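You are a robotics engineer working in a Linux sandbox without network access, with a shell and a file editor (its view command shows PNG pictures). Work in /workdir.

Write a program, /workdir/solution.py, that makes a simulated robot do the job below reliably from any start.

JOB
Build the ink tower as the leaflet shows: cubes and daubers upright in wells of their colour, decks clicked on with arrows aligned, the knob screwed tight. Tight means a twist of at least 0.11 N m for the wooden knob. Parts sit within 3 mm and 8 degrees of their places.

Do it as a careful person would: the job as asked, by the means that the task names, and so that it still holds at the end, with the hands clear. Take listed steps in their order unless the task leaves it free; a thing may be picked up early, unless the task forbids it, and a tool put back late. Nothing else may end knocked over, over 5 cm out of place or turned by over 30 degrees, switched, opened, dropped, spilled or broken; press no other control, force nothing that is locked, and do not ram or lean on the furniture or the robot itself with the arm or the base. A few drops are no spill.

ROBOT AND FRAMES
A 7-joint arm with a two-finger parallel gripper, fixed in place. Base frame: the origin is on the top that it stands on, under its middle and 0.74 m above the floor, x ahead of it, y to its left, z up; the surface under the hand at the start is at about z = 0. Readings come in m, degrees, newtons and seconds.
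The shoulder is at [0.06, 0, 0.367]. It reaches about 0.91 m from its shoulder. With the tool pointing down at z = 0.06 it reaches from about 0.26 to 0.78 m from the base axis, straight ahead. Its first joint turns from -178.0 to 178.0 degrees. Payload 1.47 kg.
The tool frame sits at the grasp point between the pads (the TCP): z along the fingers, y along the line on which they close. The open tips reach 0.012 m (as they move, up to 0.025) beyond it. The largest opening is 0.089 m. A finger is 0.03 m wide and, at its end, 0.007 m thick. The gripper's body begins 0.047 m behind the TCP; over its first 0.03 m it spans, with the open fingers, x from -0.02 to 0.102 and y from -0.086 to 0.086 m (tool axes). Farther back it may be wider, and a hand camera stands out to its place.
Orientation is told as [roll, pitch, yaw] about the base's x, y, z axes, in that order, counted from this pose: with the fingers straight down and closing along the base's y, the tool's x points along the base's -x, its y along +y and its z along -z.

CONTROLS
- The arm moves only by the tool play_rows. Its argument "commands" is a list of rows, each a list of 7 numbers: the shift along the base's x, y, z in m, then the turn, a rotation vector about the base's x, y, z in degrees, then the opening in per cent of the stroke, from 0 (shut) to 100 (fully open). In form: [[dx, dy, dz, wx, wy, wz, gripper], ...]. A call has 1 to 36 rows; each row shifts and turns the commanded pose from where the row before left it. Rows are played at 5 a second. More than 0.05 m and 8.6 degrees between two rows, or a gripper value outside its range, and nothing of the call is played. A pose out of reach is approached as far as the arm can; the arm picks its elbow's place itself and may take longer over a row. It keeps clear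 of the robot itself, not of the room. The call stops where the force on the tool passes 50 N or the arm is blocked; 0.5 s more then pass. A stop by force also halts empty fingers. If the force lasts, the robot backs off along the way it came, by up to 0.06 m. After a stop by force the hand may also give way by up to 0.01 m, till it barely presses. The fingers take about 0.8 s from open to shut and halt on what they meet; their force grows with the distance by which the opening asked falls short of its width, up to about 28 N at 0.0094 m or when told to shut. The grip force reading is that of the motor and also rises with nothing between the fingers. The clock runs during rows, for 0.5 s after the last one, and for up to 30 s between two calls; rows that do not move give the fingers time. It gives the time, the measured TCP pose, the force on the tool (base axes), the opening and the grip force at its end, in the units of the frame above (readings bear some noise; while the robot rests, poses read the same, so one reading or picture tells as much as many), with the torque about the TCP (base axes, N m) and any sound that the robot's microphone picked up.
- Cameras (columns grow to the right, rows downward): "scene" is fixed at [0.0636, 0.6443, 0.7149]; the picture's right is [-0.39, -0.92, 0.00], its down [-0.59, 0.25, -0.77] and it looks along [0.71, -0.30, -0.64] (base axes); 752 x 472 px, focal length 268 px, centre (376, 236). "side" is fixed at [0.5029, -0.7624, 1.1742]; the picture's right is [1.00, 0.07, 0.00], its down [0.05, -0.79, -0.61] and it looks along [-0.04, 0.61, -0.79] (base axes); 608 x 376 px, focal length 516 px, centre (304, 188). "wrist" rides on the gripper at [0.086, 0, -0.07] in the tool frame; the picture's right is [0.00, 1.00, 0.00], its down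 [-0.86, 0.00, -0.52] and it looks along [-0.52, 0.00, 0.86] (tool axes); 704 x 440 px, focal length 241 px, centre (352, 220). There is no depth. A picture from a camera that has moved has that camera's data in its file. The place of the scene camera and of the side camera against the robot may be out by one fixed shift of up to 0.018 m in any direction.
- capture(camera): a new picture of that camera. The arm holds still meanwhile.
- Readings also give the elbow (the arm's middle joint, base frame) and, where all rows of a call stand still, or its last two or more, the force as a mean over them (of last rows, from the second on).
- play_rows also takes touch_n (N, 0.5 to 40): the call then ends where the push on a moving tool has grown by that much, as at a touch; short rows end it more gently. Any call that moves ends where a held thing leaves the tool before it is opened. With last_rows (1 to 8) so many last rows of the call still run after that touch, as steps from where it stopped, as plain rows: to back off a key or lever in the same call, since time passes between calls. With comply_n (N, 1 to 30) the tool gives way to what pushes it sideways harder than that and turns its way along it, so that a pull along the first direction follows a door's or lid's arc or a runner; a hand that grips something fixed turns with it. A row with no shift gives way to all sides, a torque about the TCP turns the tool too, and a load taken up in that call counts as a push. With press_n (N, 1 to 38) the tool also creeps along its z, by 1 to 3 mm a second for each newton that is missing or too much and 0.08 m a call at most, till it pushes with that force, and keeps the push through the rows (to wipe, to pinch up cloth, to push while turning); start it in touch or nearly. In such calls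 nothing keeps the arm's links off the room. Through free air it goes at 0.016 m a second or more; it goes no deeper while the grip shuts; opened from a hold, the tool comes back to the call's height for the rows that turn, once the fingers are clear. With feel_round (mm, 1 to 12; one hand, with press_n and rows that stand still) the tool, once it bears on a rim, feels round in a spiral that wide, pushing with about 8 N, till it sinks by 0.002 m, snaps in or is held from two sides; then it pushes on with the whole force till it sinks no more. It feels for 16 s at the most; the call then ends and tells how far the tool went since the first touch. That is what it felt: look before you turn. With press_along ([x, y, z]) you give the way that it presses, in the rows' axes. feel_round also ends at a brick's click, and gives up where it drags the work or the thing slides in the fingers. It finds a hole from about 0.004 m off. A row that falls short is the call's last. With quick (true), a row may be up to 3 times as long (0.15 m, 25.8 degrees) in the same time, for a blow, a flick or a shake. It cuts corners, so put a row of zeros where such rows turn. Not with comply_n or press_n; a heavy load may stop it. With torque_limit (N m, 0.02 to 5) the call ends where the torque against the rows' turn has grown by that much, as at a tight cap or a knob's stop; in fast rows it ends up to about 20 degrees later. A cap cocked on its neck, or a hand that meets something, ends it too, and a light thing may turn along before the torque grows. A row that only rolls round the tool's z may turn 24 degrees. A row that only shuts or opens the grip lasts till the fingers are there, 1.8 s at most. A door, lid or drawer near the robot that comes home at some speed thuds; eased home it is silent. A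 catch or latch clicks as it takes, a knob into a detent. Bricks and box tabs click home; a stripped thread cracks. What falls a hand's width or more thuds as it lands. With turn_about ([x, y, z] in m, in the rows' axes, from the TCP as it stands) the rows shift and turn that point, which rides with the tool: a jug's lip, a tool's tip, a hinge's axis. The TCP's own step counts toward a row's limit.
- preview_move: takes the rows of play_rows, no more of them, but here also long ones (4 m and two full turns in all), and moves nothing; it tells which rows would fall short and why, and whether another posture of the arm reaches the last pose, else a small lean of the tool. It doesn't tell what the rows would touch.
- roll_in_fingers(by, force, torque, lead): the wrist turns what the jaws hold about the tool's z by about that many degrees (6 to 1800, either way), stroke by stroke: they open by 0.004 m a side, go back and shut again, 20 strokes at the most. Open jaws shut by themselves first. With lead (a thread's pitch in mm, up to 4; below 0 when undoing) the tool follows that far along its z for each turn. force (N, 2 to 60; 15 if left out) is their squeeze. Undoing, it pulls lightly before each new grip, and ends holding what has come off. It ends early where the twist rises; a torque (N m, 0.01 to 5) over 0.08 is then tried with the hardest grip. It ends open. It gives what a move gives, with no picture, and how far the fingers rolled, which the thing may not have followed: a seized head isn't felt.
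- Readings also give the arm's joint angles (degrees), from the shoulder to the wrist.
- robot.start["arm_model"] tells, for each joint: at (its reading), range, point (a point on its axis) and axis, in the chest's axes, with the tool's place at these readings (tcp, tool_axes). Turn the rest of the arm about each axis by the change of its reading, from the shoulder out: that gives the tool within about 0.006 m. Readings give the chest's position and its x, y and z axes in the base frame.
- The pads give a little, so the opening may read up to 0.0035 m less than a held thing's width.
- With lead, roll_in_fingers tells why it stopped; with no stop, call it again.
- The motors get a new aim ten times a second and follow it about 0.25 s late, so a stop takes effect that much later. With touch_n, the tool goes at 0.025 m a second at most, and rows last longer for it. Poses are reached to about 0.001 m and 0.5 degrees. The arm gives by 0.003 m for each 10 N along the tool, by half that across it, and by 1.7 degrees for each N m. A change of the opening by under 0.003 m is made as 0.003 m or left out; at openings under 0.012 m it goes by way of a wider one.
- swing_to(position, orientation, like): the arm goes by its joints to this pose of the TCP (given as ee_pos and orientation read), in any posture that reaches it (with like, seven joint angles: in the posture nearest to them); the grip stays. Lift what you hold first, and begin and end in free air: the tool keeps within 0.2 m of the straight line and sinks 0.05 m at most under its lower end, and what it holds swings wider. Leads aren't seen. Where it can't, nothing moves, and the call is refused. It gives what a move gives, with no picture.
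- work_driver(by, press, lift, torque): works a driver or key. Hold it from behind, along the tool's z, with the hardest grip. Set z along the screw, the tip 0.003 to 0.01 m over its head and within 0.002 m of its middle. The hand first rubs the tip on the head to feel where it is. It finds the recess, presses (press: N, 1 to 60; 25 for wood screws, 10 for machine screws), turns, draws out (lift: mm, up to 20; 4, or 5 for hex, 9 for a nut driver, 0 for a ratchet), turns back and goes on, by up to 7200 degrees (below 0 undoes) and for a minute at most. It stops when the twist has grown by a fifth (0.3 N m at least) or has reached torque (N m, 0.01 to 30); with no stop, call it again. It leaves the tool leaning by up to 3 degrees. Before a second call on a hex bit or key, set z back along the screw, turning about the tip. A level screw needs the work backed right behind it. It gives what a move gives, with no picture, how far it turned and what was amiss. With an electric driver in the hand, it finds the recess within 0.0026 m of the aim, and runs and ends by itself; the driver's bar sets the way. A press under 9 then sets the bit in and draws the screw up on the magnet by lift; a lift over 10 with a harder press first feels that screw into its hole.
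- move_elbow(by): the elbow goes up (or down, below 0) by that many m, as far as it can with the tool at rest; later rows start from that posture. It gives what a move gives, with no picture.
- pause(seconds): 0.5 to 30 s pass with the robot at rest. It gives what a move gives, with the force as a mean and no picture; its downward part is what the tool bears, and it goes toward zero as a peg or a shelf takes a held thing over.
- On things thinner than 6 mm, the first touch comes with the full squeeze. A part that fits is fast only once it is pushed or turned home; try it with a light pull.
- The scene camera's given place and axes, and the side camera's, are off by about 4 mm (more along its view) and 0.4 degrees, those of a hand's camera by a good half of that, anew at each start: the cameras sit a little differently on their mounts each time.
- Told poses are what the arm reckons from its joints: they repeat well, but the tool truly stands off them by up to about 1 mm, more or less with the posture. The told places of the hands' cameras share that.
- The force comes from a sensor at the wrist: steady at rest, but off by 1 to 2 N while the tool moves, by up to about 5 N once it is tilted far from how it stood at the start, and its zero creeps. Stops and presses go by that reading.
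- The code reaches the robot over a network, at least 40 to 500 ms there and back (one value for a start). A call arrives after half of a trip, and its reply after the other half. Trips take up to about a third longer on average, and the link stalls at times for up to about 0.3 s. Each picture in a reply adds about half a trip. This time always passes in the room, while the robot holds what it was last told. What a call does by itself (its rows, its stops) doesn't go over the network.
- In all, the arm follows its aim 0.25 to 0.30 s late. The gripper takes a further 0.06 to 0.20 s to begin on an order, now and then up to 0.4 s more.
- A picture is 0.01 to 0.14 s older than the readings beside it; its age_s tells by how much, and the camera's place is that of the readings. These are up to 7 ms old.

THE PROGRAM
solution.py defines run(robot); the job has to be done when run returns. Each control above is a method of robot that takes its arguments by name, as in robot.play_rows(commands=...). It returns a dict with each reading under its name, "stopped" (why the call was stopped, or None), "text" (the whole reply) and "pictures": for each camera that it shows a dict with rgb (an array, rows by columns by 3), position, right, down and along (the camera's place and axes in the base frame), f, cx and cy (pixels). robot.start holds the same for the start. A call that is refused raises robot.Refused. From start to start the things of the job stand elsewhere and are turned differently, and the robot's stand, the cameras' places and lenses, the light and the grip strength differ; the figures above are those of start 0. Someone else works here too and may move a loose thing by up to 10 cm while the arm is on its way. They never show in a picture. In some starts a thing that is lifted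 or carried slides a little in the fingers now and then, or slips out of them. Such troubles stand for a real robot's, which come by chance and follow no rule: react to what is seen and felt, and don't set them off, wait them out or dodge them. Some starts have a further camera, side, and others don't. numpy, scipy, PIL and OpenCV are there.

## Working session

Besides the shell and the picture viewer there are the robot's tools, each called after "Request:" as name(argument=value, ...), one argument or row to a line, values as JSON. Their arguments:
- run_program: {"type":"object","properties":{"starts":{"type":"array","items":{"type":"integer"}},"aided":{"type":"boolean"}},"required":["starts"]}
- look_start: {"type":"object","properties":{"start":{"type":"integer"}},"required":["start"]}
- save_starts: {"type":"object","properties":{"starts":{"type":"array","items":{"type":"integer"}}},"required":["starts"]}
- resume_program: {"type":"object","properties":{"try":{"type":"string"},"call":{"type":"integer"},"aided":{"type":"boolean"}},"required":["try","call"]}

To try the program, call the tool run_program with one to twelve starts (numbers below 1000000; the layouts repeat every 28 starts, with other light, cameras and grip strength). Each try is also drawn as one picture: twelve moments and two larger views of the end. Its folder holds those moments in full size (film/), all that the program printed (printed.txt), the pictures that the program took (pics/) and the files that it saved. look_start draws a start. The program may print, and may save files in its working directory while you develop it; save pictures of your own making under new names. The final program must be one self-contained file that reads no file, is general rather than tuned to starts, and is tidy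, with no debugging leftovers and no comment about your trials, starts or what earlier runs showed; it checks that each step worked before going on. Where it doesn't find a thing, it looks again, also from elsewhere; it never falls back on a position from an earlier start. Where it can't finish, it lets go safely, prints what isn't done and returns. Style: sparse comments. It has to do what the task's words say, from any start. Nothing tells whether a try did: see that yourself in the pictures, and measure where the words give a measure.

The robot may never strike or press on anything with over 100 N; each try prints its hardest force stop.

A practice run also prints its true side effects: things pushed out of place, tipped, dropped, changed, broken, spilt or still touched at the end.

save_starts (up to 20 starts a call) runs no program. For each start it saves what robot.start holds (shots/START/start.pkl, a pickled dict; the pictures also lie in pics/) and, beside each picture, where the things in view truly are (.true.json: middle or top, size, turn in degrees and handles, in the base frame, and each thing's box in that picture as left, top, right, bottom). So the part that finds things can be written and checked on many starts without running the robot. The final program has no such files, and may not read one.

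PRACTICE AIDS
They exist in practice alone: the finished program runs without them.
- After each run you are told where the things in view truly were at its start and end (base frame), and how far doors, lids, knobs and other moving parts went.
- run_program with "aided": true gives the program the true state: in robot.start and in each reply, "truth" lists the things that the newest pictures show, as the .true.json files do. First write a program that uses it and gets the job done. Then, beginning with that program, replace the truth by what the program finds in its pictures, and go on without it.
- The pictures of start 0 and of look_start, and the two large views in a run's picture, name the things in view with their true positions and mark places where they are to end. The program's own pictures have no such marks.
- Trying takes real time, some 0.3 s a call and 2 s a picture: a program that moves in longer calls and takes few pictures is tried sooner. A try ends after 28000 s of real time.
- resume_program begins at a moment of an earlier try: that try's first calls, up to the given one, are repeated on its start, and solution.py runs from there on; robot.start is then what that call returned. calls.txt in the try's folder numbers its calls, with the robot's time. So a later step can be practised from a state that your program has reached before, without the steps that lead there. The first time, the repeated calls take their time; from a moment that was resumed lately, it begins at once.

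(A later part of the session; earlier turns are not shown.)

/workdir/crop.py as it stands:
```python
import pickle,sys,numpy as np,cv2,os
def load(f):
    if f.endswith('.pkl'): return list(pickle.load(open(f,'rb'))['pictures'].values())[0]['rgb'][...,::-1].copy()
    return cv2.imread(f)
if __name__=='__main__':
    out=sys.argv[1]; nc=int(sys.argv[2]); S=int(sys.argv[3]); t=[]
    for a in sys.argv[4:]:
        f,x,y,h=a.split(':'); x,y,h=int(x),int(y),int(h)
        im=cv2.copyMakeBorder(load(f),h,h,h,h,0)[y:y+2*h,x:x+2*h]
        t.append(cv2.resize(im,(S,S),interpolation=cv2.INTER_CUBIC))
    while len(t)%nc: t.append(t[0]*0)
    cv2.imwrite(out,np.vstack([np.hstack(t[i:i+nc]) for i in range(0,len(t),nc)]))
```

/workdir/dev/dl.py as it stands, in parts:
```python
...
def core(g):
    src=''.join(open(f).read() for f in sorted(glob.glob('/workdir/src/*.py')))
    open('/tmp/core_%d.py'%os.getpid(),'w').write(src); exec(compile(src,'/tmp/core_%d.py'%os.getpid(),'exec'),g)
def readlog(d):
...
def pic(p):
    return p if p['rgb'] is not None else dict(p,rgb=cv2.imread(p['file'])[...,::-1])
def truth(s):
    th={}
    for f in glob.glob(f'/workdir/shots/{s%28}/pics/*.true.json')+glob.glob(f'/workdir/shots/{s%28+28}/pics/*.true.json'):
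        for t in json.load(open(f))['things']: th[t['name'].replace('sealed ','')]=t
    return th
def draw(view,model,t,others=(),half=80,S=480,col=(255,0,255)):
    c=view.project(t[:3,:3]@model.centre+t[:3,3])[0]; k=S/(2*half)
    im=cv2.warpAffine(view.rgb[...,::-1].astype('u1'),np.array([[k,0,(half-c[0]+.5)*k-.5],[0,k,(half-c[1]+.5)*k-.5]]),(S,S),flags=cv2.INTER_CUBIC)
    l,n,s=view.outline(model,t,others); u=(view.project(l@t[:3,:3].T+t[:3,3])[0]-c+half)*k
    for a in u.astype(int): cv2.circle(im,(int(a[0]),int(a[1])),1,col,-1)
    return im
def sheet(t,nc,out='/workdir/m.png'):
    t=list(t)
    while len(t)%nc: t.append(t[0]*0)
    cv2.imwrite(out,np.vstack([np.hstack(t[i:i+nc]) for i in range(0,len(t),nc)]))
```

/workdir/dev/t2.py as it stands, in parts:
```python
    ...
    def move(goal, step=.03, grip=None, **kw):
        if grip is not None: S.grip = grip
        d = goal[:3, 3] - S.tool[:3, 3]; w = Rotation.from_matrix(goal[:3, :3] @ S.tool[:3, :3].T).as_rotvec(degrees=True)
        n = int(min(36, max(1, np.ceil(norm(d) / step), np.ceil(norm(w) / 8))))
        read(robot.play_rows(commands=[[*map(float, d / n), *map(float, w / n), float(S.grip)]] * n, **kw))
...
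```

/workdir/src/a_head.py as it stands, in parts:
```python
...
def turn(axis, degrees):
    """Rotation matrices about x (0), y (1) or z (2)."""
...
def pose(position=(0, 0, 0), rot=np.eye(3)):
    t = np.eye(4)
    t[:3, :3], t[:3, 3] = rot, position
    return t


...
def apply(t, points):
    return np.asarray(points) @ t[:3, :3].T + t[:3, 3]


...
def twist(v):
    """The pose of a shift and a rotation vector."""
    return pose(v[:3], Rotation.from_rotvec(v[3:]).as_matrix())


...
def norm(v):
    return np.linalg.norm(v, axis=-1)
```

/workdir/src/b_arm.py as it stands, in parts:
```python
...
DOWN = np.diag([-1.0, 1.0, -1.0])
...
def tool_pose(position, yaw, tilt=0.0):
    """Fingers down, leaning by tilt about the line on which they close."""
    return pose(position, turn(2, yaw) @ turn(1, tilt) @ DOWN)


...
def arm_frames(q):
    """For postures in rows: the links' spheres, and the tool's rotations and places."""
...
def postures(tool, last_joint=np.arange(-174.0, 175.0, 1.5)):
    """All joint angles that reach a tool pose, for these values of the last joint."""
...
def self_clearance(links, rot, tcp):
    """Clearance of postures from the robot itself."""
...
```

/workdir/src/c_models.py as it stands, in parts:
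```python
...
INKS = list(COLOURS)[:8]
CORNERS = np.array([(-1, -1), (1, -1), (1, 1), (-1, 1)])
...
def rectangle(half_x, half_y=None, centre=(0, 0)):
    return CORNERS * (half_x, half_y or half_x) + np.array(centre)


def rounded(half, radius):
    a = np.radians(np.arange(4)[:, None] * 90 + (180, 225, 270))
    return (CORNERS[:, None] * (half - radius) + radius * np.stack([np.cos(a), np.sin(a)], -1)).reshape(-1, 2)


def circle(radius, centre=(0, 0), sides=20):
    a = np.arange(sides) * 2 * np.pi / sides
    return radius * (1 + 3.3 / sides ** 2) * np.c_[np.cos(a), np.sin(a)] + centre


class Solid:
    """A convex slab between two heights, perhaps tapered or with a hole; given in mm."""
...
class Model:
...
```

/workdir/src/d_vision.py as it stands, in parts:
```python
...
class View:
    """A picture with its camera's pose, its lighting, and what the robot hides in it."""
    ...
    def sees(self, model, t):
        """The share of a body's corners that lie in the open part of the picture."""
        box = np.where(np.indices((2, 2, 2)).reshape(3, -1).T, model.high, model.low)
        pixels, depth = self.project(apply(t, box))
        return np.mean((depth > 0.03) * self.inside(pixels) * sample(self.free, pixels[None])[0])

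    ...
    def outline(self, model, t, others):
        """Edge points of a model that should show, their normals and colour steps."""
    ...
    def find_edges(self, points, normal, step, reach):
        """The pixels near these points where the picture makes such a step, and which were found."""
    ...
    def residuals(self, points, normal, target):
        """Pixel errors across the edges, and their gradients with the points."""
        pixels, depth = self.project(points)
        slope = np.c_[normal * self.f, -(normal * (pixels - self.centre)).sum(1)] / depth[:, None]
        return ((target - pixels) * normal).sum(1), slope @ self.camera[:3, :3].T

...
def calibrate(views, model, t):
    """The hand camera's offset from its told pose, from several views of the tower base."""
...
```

```bash
cd /workdir/dev; cat > /tmp/a.py <<'E'
import sys; sys.path.insert(0,'/workdir/dev')
from dl import *; core(globals())
L=readlog('/workdir/runs/006_start3')
cmd=None; k=0
for i,(n,kw,o) in enumerate(L[:135]):
    if not isinstance(o,dict) or 'ee_pos' not in o: continue
    p=np.array(o['ee_pos'])
    if n=='start': cmd=p; continue
    if n=='swing_to': cmd=np.array(kw['position']); d=0*p
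    else: d=np.array(kw['commands'])[:,:3].sum(0); cmd=cmd+d
    print(i,n[:5],'d',(d*1000).round(0),'e',((p-cmd)*1000).round(1),np.array(o['orientation'][:2]),'STOP' if o['stopped'] else '')
    if o['stopped']: cmd=p if 'measured' in o['stopped'] else np.r_[cmd[:2],p[2]]
    if i>75: break
t=tool_pose((0.3007,-0.048,0.226),172.3); q=postures(t); l,r,c=arm_frames(q); cl=self_clearance(l,r,c)
for j in np.argsort(abs(q[:,2]))[:5]: print(q[j].round(),cl[j])
E
python /tmp/a.py
```

```text
1 play_ d [ 0.  0. 42.] e [-0.3 -0.6 -0.5] [0. 0.] 
2 swing d [ 0. -0.  0.] e [-0.5 -0.6 -0.1] [0.2 0.1] 
4 swing d [ 0. -0.  0.] e [0.6 0.1 0.3] [ 0.  -0.1] 
6 swing d [ 0. -0.  0.] e [-0.8  0.4 -0.2] [0. 0.] 
8 swing d [ 0. -0.  0.] e [ 0.  -0.4 -0.3] [-0.1  0. ] 
10 play_ d [0. 0. 0.] e [ 0.  -0.4 -0.3] [-0.1  0. ] 
11 play_ d [0. 0. 0.] e [ 0.1 -0.4 -0.3] [-0.1  0. ] 
12 play_ d [0. 0. 0.] e [ 0.  -0.4 -0.3] [-0.1  0. ] 
13 swing d [0. 0. 0.] e [ 0.9 -0.1  0. ] [0.2 0. ] 
14 play_ d [ -1.   0. -58.] e [-0.  -0.7 -0.2] [-0.3 -0.1] 
16 play_ d [0. 0. 0.] e [ 0.1 -0.7 -0.2] [-0.3 -0.1] 
17 play_ d [ -1.   1. -45.] e [ 0.2 -0.  -0.3] [0.  0.2] 
19 play_ d [0. 0. 0.] e [ 0.  -0.6  0.2] [0.  0.3] 
20 play_ d [0. 0. 0.] e [ 0.  -0.6  0.2] [0.  0.3] 
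22 play_ d [  0.  -0. 103.] e [-0.3 -0.5  1.1] [ 0.2 -0.1] 
23 swing d [ 0. -0.  0.] e [-0.4 -0.2 -0.2] [ 0.  -0.1] 
24 play_ d [  0.   0. -47.] e [-0.5 -0.1  0. ] [ 0.1 -0.1] 
26 play_ d [  0.  -0. -30.] e [-0.4 -0.2  0.5] [-0.3  0.3] 
28 play_ d [-1.  0. -3.] e [ 0.4  0.3 -0. ] [0.2 0.2] 
29 play_ d [ -1.  -0. -12.] e [1.3 0.3 4.6] [ 0.1 -0.2] STOP
30 play_ d [0. 0. 0.] e [1.3 0.3 0. ] [ 0.1 -0.2] 
32 play_ d [0. 0. 0.] e [-3.6  2.6 -0.2] [0.3 0.3] 
34 play_ d [0. 0. 0.] e [-3.7  2.5 -0.2] [0.3 0.3] 
35 play_ d [ 4. -2. 88.] e [-6.   3.6 -3.1] [0.1 0. ] 
37 swing d [ 0. -0.  0.] e [ 0.   0.  -0.2] [0.1 0. ] 
38 play_ d [  0.   0. -58.] e [-0.2  0.  -0.2] [ 0.1 -0.1] 
40 play_ d [0. 0. 0.] e [-0.2  0.  -0.2] [ 0.1 -0.1] 
41 play_ d [ -1.   1. -45.] e [ 0.  -0.2  0.2] [-0.4  0. ] 
43 play_ d [0. 0. 0.] e [-0.2 -0.2  0.4] [-0.4  0.1] 
44 play_ d [0. 0. 0.] e [-0.2 -0.2  0.4] [-0.4  0.1] 
46 play_ d [ -0.   0. 102.] e [-0.5  0.1 -0. ] [ 0.1 -0.1] 
47 swing d [ 0. -0.  0.] e [-0.   0.2  0.2] [ 0.  -0.2] 
48 play_ d [  0.  -0. -47.] e [-0.1  0.4  0. ] [0. 0.] 
50 play_ d [  0.  -0. -30.] e [-0.2  0.6 -0.4] [0. 0.] 
52 play_ d [ 1.  0. -1.] e [ 0.1 -0.3  0.2] [0.  0.1] 
53 play_ d [ -0.   1. -14.] e [ 0.6 -1.1 10.5] [0.  0.1] STOP
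54 play_ d [0. 0. 0.] e [ 0.6 -1.1  0. ] [0.  0.1] 
56 play_ d [0. 0. 0.] e [-5.1  0.3 -6.2] [-0.3  0. ] STOP
58 play_ d [0. 0. 0.] e [ 0.  -0.2  0. ] [-0.3 -0.1] 
59 play_ d [ 5. -0. 88.] e [-0.1 -0.6  0.5] [-0.3  0. ] 
61 swing d [0. 0. 0.] e [0.  0.7 0.6] [-0.1  0.1] 
62 play_ d [  0.  -1. -59.] e [ 0.2 -0.2  0.3] [-0.1 -0.1] 
64 play_ d [0. 0. 0.] e [ 0.3 -0.2  0.3] [-0.1 -0.1] 
65 play_ d [ -2.   1. -45.] e [ 0.1  0.1 -0. ] [0.1 0.1] 
67 play_ d [0. 0. 0.] e [-0.  -0.2  0.1] [0.1 0.1] 
68 play_ d [0. 0. 0.] e [-0.  -0.2  0.1] [0.1 0.1] 
70 play_ d [  0.   0. 103.] e [-0.  -0.   0.3] [0.1 0.1] 
71 swing d [ 0. -0.  0.] e [-0.3 -0.1  0. ] [ 0.  -0.1] 
72 play_ d [  0.   0. -47.] e [ 0.1 -0.3  0.2] [0.1 0. ] 
74 play_ d [ -0.   0. -30.] e [-0.  -0.   0.3] [0.1 0. ] 
76 play_ d [-2.  1. -3.] e [-0.4  0.1 -0.2] [0.1 0.1] 
[-10. -40.  -1. 168.  -1.  51.  -3.] -0.03421478610706205
[-13. -40.   1. 168.   1.  51.  -4.] -0.032718176173933966
[ -8. -40.  -3. 168.  -3.  51.  -2.] -0.03565294434774535
[-15. -40.   4. 168.   3.  51.  -6.] -0.03116146173209064
[ -6. -40.  -6. 168.  -5.  51.   0.] -0.0370338974085882
```

```bash
cd /workdir; python - <<'E'
import cv2,numpy as np,pickle
t=[]
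for s in range(28):
    d=pickle.load(open(f'shots/{s}/start.pkl','rb'))
    im=cv2.resize(d['pictures']['scene']['rgb'][...,::-1].copy(),(380,238),interpolation=cv2.INTER_AREA)
    cv2.putText(im,str(s),(5,25),0,.8,(0,0,255),2); t.append(im)
t+= [t[0]*0]*2
cv2.imwrite('m.png',np.vstack([np.hstack(t[i:i+5]) for i in range(0,30,5)]))
E
```

```text
(no output)
```

View /workdir/m.png

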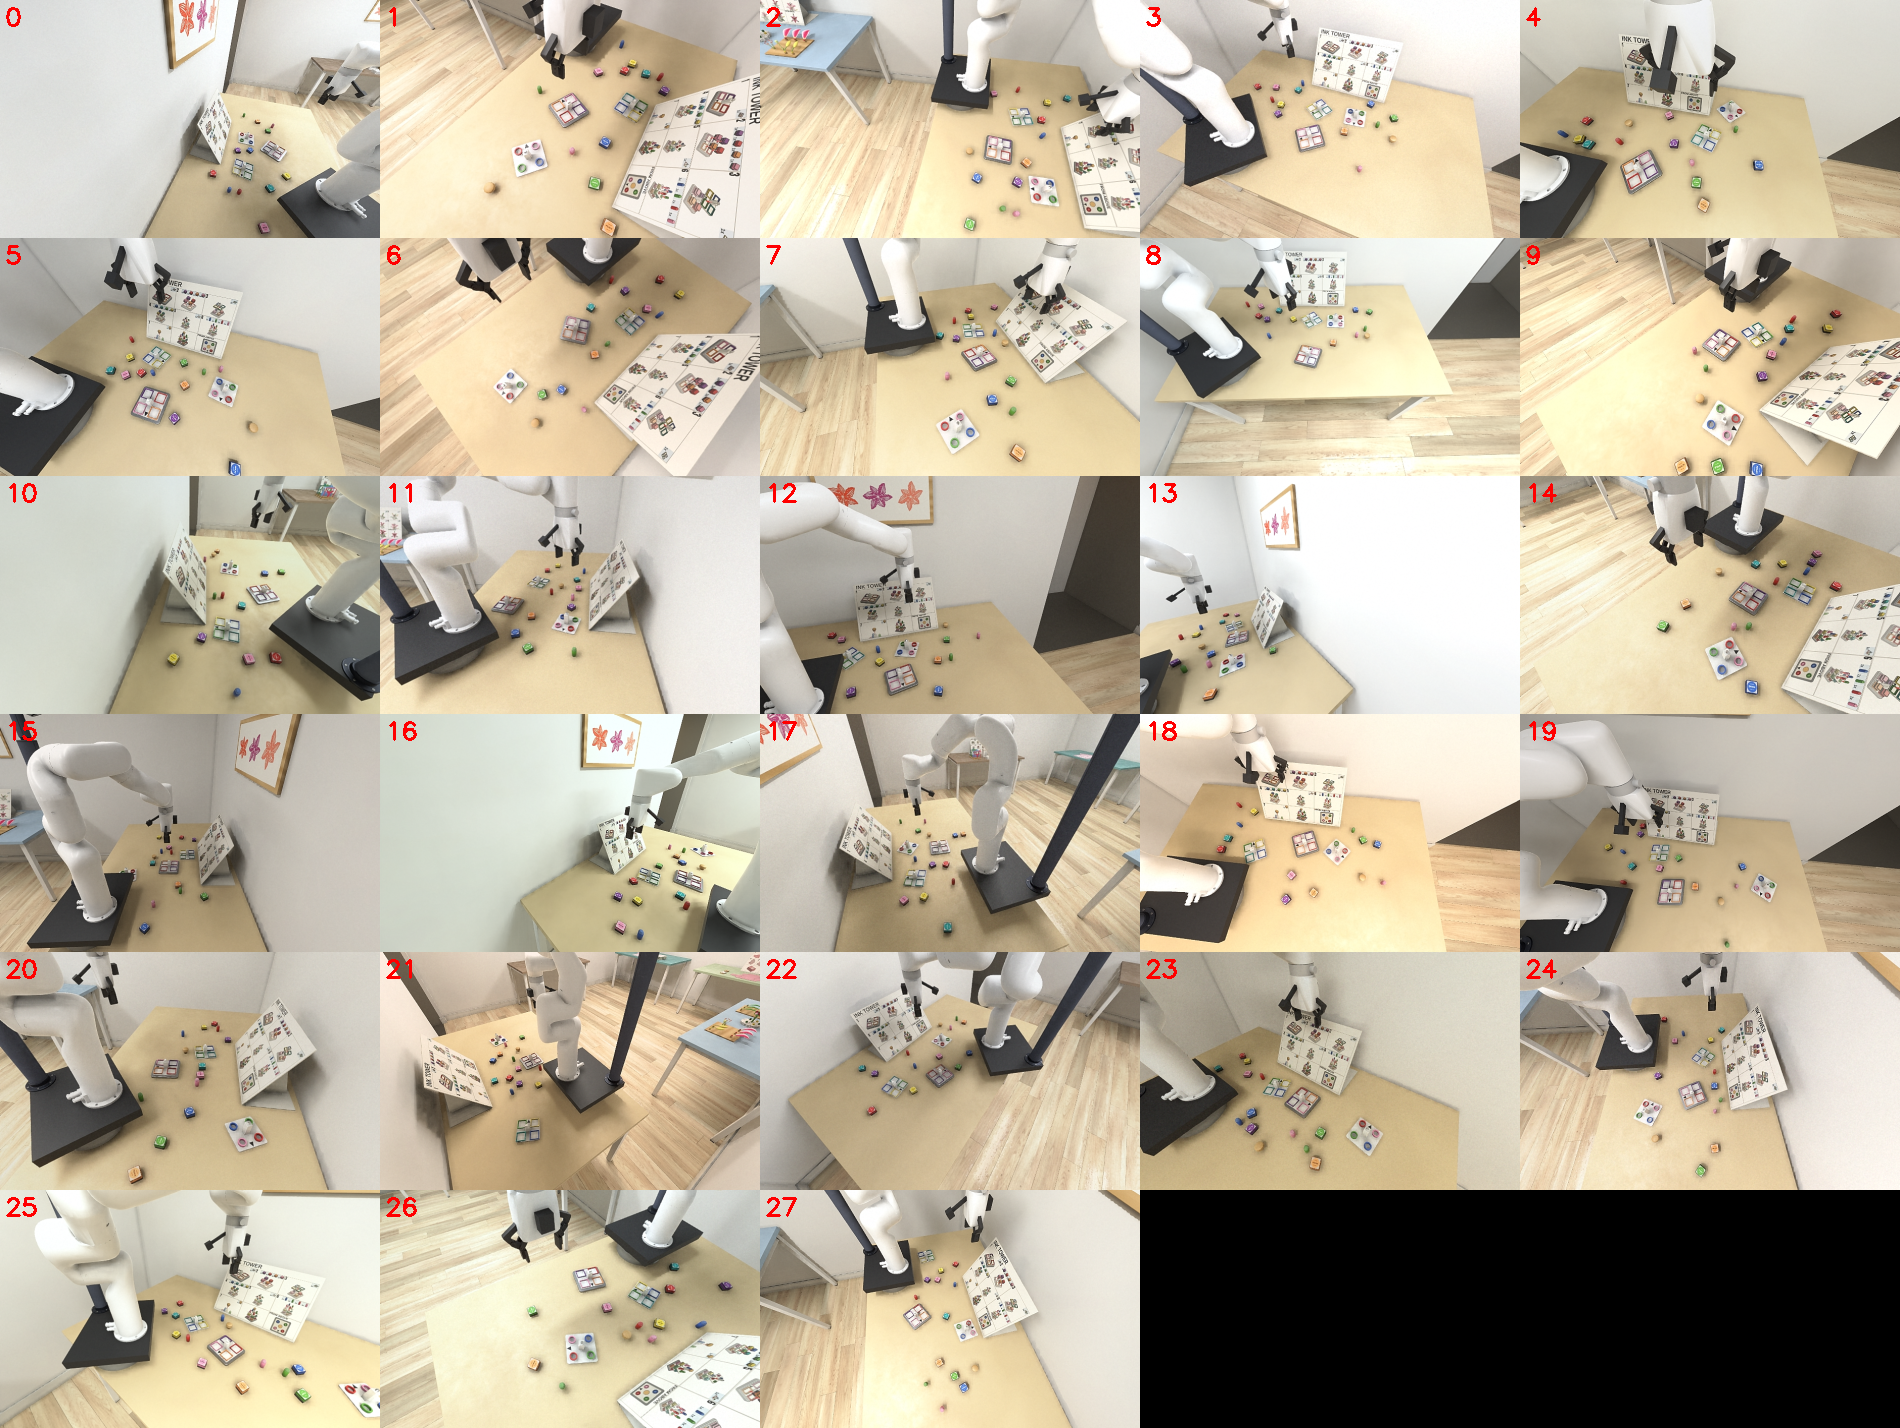

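View /workdir/runs/006_start3/film.png

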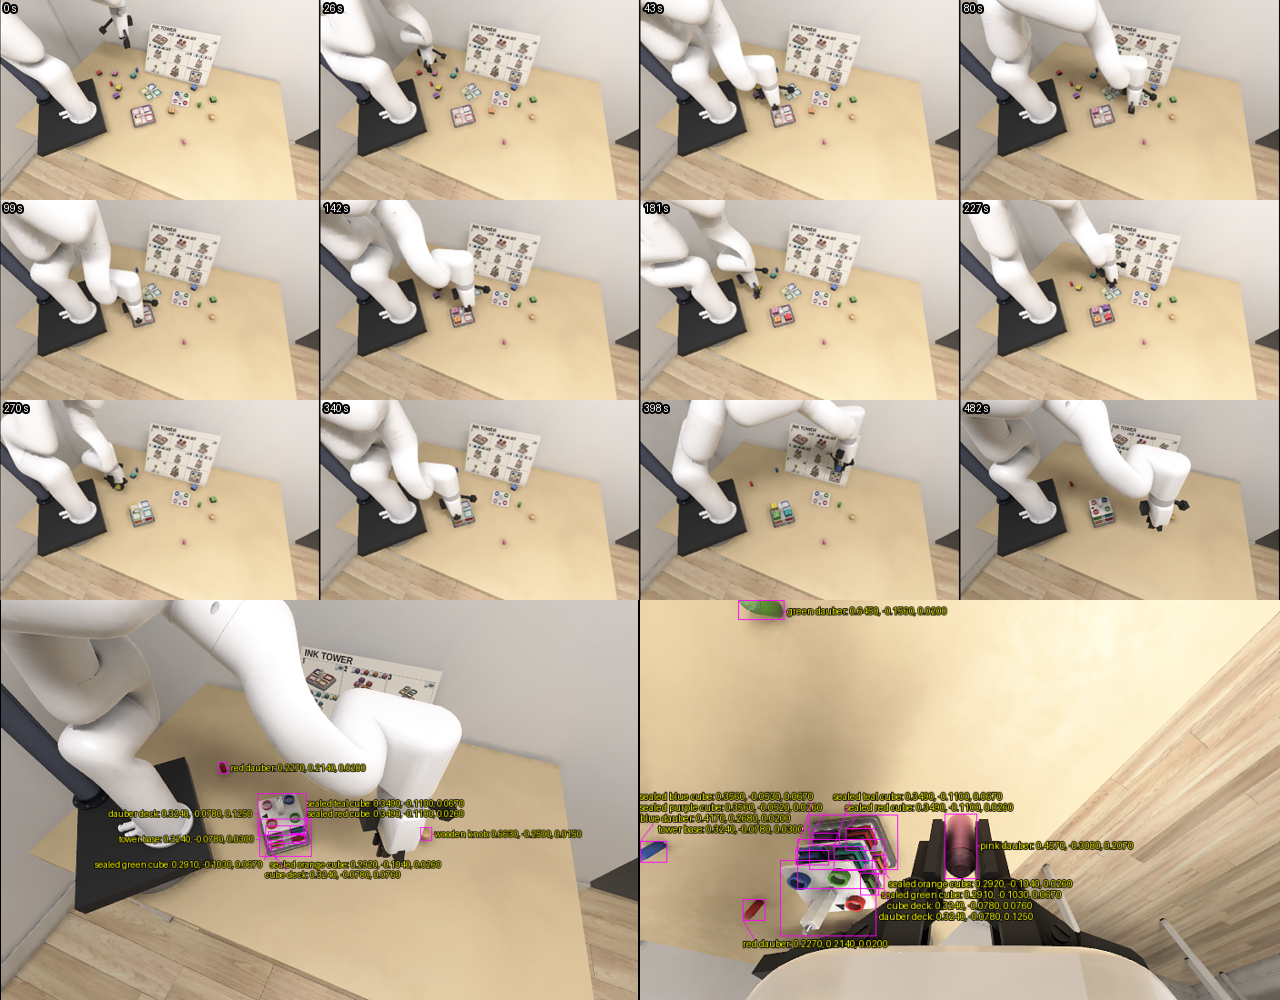

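```bash
cd /workdir
P=runs/006_start3/pics; python crop.py m.png 4 450 $P/019_wrist.png:352:150:110 $P/022_wrist.png:352:200:110 $P/026_wrist.png:352:240:110 $P/034_wrist.png:352:200:200 $P/093_wrist.png:352:200:200 $P/153_wrist.png:352:200:200 $P/182_wrist.png:352:200:200 $P/278_wrist.png:352:200:200 $P/291_wrist.png:352:150:110  $P/297_wrist.png:352:240:110 $P/142_wrist.png:352:200:200 $P/284_wrist.png:352:200:200
```

```text
(no output)
```

View /workdir/m.png

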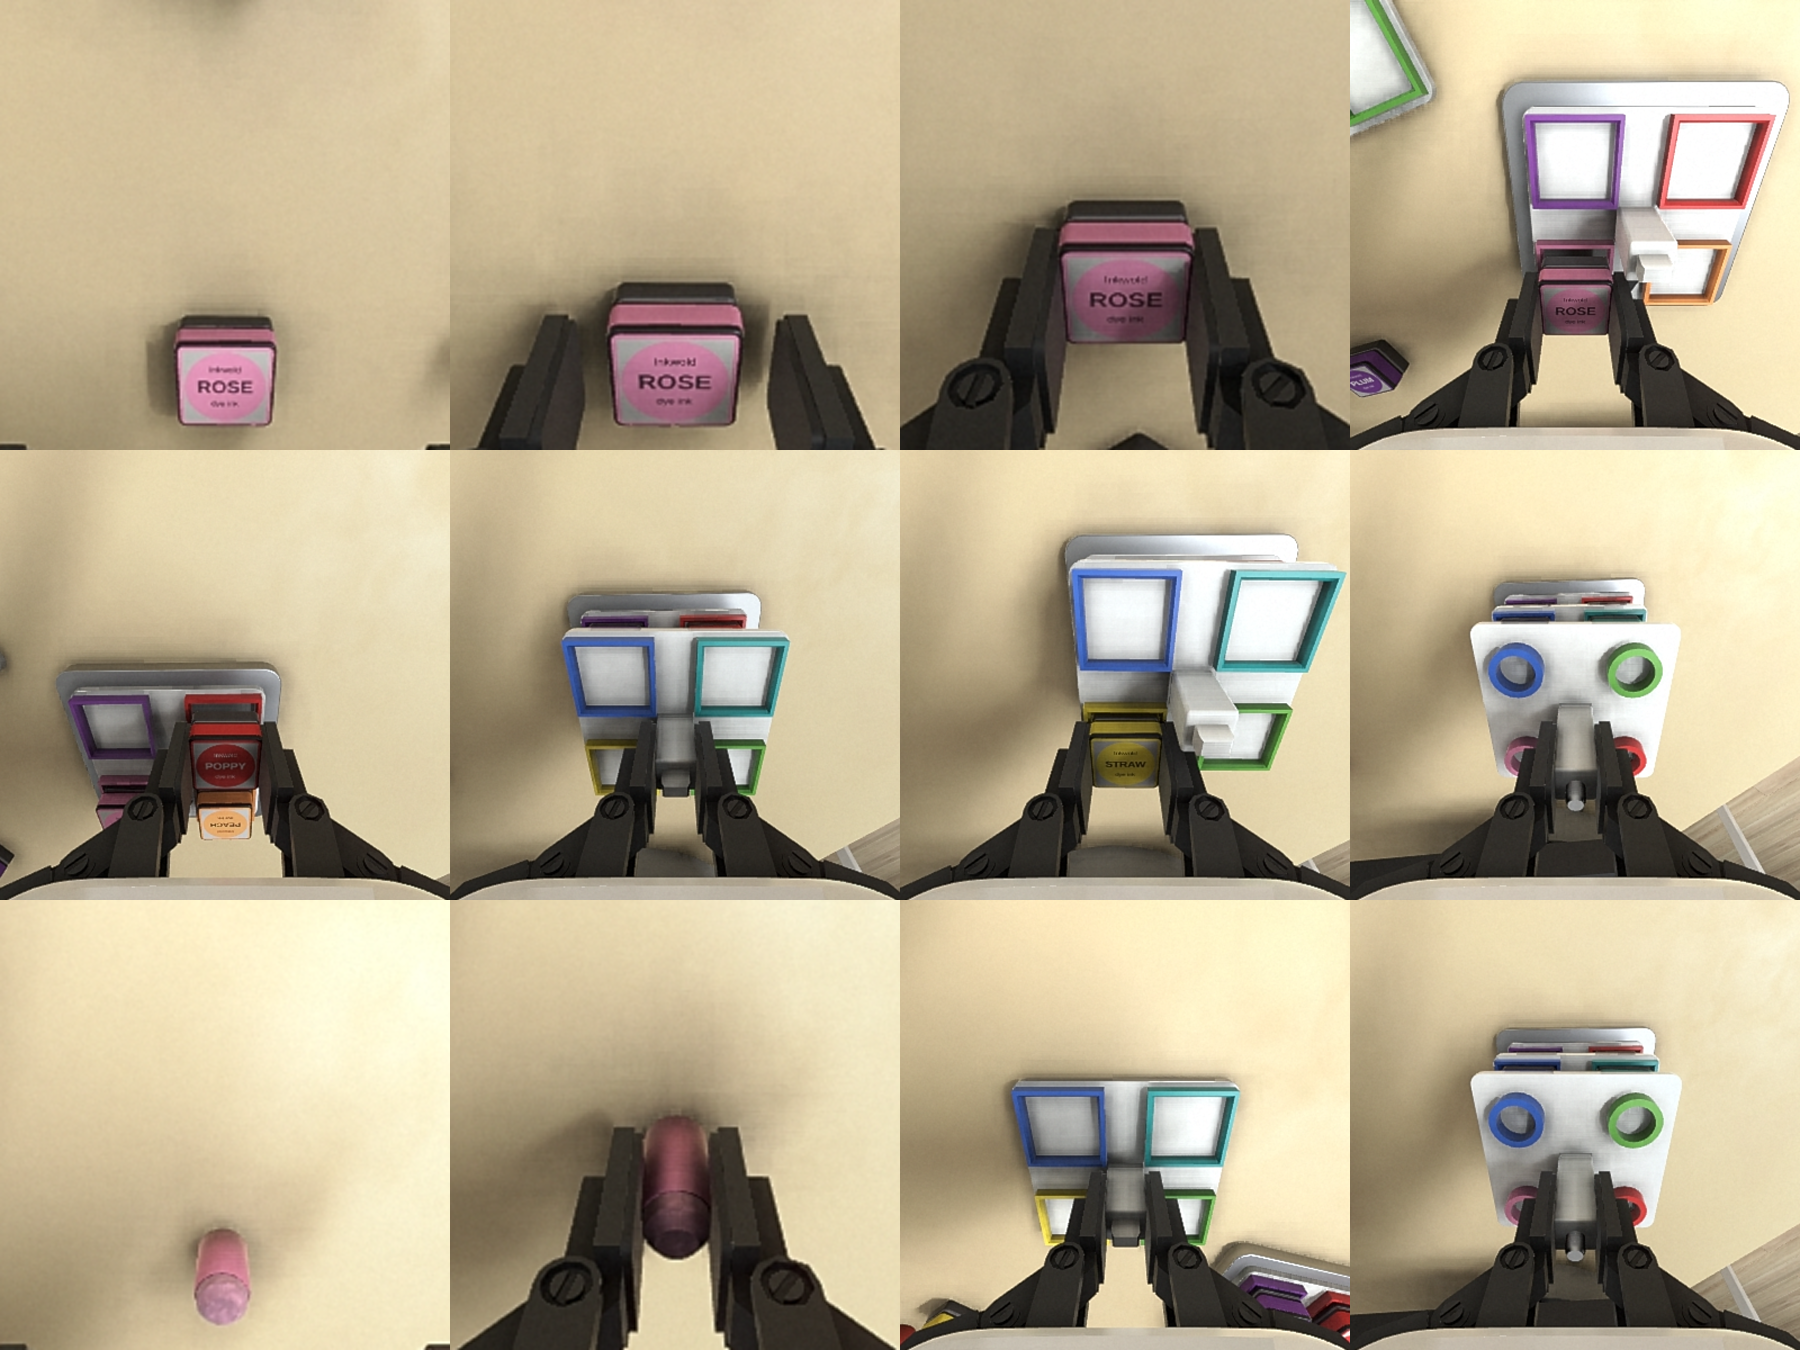

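```bash
cd /workdir/dev; cat > ba.py <<'E'
from dl import *; core(globals())
def toolof(o): return pose(o['ee_pos'],Rotation.from_euler('xyz',o['orientation'],degrees=True).as_matrix()@DOWN)
PR=dict(c_h0=15.6,c_h1=16.01,c_h2=15.3,c_z1=11.01,c_z2=18.01,c_z3=20.9,c_disc=13,c_r=3,
 pitch=28.6,wo=19.3,wi=16.6,rim=6.01,floor=5.01,bfloor=15.01,plate=50.01,post=8.9,ro=13,ri=9.5,rh=9,ay0=49.3,ay1=33.5,aw=7.4,p1=51.01,p2=41.01,p3=56.01,
 d_r=9,d_z=30.5,d_s=7.8,d_z2=36.01,d_t=.6,k_s=8.7,k_z1=11.01,k_z2=14.01,k_r=15,k_z3=25,k_t=.67)
def mk(n,P):
    p=type('o',(),P)
    if n.endswith('cube'):
        ink=n.split()[0]; z=p.c_z3
        return Model([Solid(rounded(p.c_h0,p.c_r),0,p.c_z1,'black'),Solid(rounded(p.c_h1,p.c_r),p.c_z1,p.c_z2,ink),Solid(rounded(p.c_h2,p.c_r),p.c_z2,z,'black'),
          Solid(rectangle(14.3),z,z+.05,ink,sharp=False),Solid(rectangle(13.4),z+.05,z+.1,'white',sharp=False),Solid(circle(p.c_disc),z+.1,z+.15,ink,pale=.1)],[ink])
    if n.endswith('dauber'):
        ink=n.split()[0]
        return Model([Solid(circle(p.d_r),0,p.d_z,ink),Solid(circle(p.d_s),p.d_z,p.d_z2,ink,pale=.2),Solid(circle(p.d_s),p.d_z2,40.01,ink,taper=p.d_t,pale=.2)],[ink])
    if n.endswith('knob'):
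        return Model([Solid(circle(p.k_s),0,p.k_z1,'wood'),Solid(circle(9.5),p.k_z1,p.k_z2,'wood',taper=p.k_r/9.5),Solid(circle(p.k_r),p.k_z2,p.k_z3,'wood'),Solid(circle(p.k_r),p.k_z3,29,'wood',taper=p.k_t)],['wood'])
    inks,floor,post,top={'tower base':(['pink','orange','red','purple'],p.bfloor,p.p1,59),'cube deck':(['yellow','green','teal','blue'],p.floor,p.p2,49),'dauber deck':(['pink','red','green','blue'],p.floor,p.p3,66)}[n]
    s=[Solid(rounded(p.plate,4),floor-p.floor,floor,'white'),Solid(np.array([(0,-p.ay0),(p.aw,-p.ay1),(-p.aw,-p.ay1)]),floor,floor+.2,'black'),Solid(rectangle(p.post),floor,post,'white')]
    if 'base' in n: s.append(Solid(rounded(60,8),0,10,'grey',sharp=False))
    s.append(Solid(circle(4),post,top,'grey') if 'dauber' in n else Solid(rectangle(5,3.5),post,top,'white'))
    for ink,at in zip(inks,CORNERS*p.pitch):
        s.append(Solid(circle(p.ro,at),floor,floor+p.rh,ink,hole=circle(p.ri,at)) if 'dauber' in n else Solid(rectangle(p.wo,None,at),floor,floor+p.rim,ink,hole=rectangle(p.wi,None,at)))
    return Model(s,inks)
NAMES=['tower base','cube deck','dauber deck','wooden knob']+[i+' cube' for i in INKS]+[i+' dauber' for i in ('pink','red','green','blue')]
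def tp(t): return pose((*t['centre'][:2],0),turn(2,t['yaw']))
def load():
    R=[]
    for run,s in (('005_start0',0),('005_start10',10),('006_start3',3)):
        L=readlog('../runs/'+run); V=[]; W={n:tp(t) for n,t in truth(s).items() if n in NAMES}; gone=set()
        for i,(n,kw,o) in enumerate(L):
            if not isinstance(o,dict): continue
            if 'ee_pos' in o:
                last=o
                if o['finger_force']>20 and o['ee_pos'][2]<.06:
                    gone|={k for k in W if norm(W[k][:2,3]-o['ee_pos'][:2])<.01}
            if s==3 and i>30: gone.add('tower base')
            if n=='capture' and last['ee_pos'][2]<.25 and last['finger_force']<20:
                v=View(pic(o['pictures']['wrist']),tool=toolof(last),opening=last['width']); v.names=[k for k in W if k not in gone]; V.append(v)
        R.append([V,W,np.zeros(6)])
    return R
if __name__=='__main__':
  R=load(); K=list(PR); P0=dict(PR)
  for r in R:
    V,W,off=r; C,W['tower base']=calibrate(V[:4] if len(V)>9 else V[-4:],mk('tower base',PR),W['tower base']); r[2]=np.r_[C[:3,3],Rotation.from_matrix(C[:3,:3]).as_rotvec()]
    for v in V:
        v.camera=v.told@C; v.drift=np.zeros(6); M={n:mk(n,PR) for n in v.names}
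        v.use=[n for n in v.names if norm(W[n][:3,3]-v.camera[:3,3])<.24 and v.sees(M[n],W[n])>.6]
  for it,reach in enumerate((4,3,2,2,1.5,1.5,1.5)):
    M={n:mk(n,PR) for n in NAMES}; D={n:{} for n in NAMES}
    for n in NAMES:
        for j,k in enumerate(K):
            e=mk(n,dict(PR,**{k:PR[k]+1e-5})).edges
            if e.shape==M[n].edges.shape and abs(e-M[n].edges).max()>0: D[n][j]=(e-M[n].edges)[:,:3]/1e-5
    N=len(K); idx={}
    for a,(V,W,off) in enumerate(R):
        idx[a]=N; N+=6
        for n in W: idx[a,n]=N; N+=3
        for b,v in enumerate(V): idx[a,b]=N; N+=6
    H=np.zeros((N,N)); g=np.zeros(N); errs={}
    def prior(i,val,sd): H[i,i]+=sd**-2; g[i]-=val/sd**2
    for j,k in enumerate(K): prior(j,PR[k]-P0[k],.001 if it<2 else .05 if k[-2:]=='_t' else .7)
    for a,(V,W,off) in enumerate(R):
        for j in range(6): prior(idx[a]+j,off[j],.003 if j<3 else .005)
        for n in W:
            for j in range(3): prior(idx[a,n]+j,0,.003 if j<2 else .05)
        for b,v in enumerate(V):
            for j in range(6): prior(idx[a,b]+j,v.drift[j],.00015 if j<3 else .0004)
            v.camera=v.told@twist(off); v.camera=v.camera@twist(v.drift)
            for n in v.use:
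                m=M[n]; t=W[n]; local,normal,step=v.outline(m,t,[(M[k],W[k]) for k in v.names if k!=n])
                if len(local)<10: continue
                look={tuple(e):i for i,e in enumerate(m.edges[:,:3])}; ii=[look[tuple(e)] for e in local]
                pts=apply(t,local); tg,found=v.find_edges(pts,normal,step,reach); e,sl=v.residuals(pts,normal,tg)
                ax,eye=v.camera[:3,:3],v.camera[:3,3]; jc=np.c_[-sl@ax,-np.cross(pts-eye,sl)@ax]
                J=np.c_[jc,jc,sl[:,:2],np.cross(pts-t[:3,3],sl)[:,2]]; cols=[*range(idx[a],idx[a]+6),*range(idx[a,b],idx[a,b]+6),*range(idx[a,n],idx[a,n]+3)]
                for j,d in D[n].items(): J=np.c_[J,((d[ii]@t[:3,:3].T)*sl).sum(1)]; cols.append(j)
                w=found/(1+(e/(.4*reach))**2); H[np.ix_(cols,cols)]+=J.T*w@J; g[cols]+=J.T@(w*e)
                errs.setdefault(n.split()[-1],[]).append(np.where(found,abs(e),9))
    x=np.linalg.solve(H,g)
    for j,k in enumerate(K): PR[k]+=x[j]
    for a,r in enumerate(R):
        V,W,off=r; r[2]=off+x[idx[a]:idx[a]+6]
        for n in W: i=idx[a,n]; W[n]=pose(W[n][:3,3]+(x[i],x[i+1],0),turn(2,np.degrees(x[i+2]))@W[n][:3,:3])
        for b,v in enumerate(V): v.drift+=x[idx[a,b]:idx[a,b]+6]
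    print(it,{k:(len(np.concatenate(e)),round(float(np.median(np.concatenate(e))),2),round(float(np.mean(np.concatenate(e)<.9)),2)) for k,e in errs.items()})
  print({k:round(float(v),2) for k,v in PR.items()})
  for V,W,off in R: print(off[:3]*1000,np.degrees(off[3:]),np.std([v.drift[:3] for v in V],0)*1000)
  V,W,off=R[2]; ims=[]
  for n in ('pink cube','red cube','yellow cube','blue cube','tower base','cube deck','dauber deck','pink dauber'):
      v=min([v for v in V if n in v.use],key=lambda v:norm(W[n][:3,3]-v.camera[:3,3])); ims.append(draw(v,M[n],W[n],half=M[n].radius*1900,S=450,col=(0,255,0) if 'pink' in n else (255,0,255)))
  sheet(ims,4)
E
export OMP_NUM_THREADS=1 OPENBLAS_NUM_THREADS=1; time python ba.py
```

```text
0 {'base': (3917, 0.34, 0.78), 'cube': (2730, 2.33, 0.16), 'dauber': (862, 3.09, 0.17), 'deck': (1530, 2.38, 0.17)}
1 {'base': (3914, 0.31, 0.8), 'cube': (2728, 0.55, 0.61), 'dauber': (853, 1.4, 0.38), 'deck': (1520, 0.73, 0.58)}
2 {'base': (3913, 0.3, 0.81), 'cube': (2728, 0.36, 0.71), 'dauber': (844, 0.95, 0.47), 'deck': (1565, 0.42, 0.81)}
3 {'base': (3894, 0.25, 0.81), 'cube': (3326, 0.2, 0.8), 'dauber': (859, 0.29, 0.72), 'deck': (1587, 0.22, 0.84)}
4 {'base': (3898, 0.24, 0.81), 'cube': (3358, 0.18, 0.83), 'dauber': (859, 0.31, 0.74), 'deck': (1584, 0.2, 0.85)}
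5 {'base': (3902, 0.23, 0.81), 'cube': (3366, 0.17, 0.83), 'dauber': (872, 0.31, 0.74), 'deck': (1586, 0.2, 0.84)}
6 {'base': (3903, 0.23, 0.81), 'cube': (3368, 0.17, 0.83), 'dauber': (865, 0.31, 0.73), 'deck': (1586, 0.19, 0.84)}
{'c_h0': 15.78, 'c_h1': 16.02, 'c_h2': 15.8, 'c_z1': 10.47, 'c_z2': 18.08, 'c_z3': 20.77, 'c_disc': 13.15, 'c_r': 2.37, 'pitch': 28.95, 'wo': 19.42, 'wi': 16.72, 'rim': 5.82, 'floor': 4.74, 'bfloor': 14.94, 'plate': 50.82, 'post': 8.68, 'ro': 13.02, 'ri': 9.71, 'rh': 9.14, 'ay0': 49.55, 'ay1': 34.01, 'aw': 7.3, 'p1': 50.83, 'p2': 40.92, 'p3': 56.19, 'd_r': 8.67, 'd_z': 30.61, 'd_s': 7.78, 'd_z2': 35.56, 'd_t': 0.52, 'k_s': 8.7, 'k_z1': 11.01, 'k_z2': 14.01, 'k_r': 15.0, 'k_z3': 25.0, 'k_t': 0.67}
[-0.64  1.08 -1.17] [0.03 0.09 0.06] [0.   0.03 0.05]
[-0.2   0.19 -5.54] [ 0.13 -0.12 -0.07] [0.   0.02 0.04]
[-0.29  1.36 -6.79] [ 0.15  0.02 -0.07] [0.04 0.04 0.03]
real	0m37.662s
user	0m36.335s
sys	0m1.107s
```

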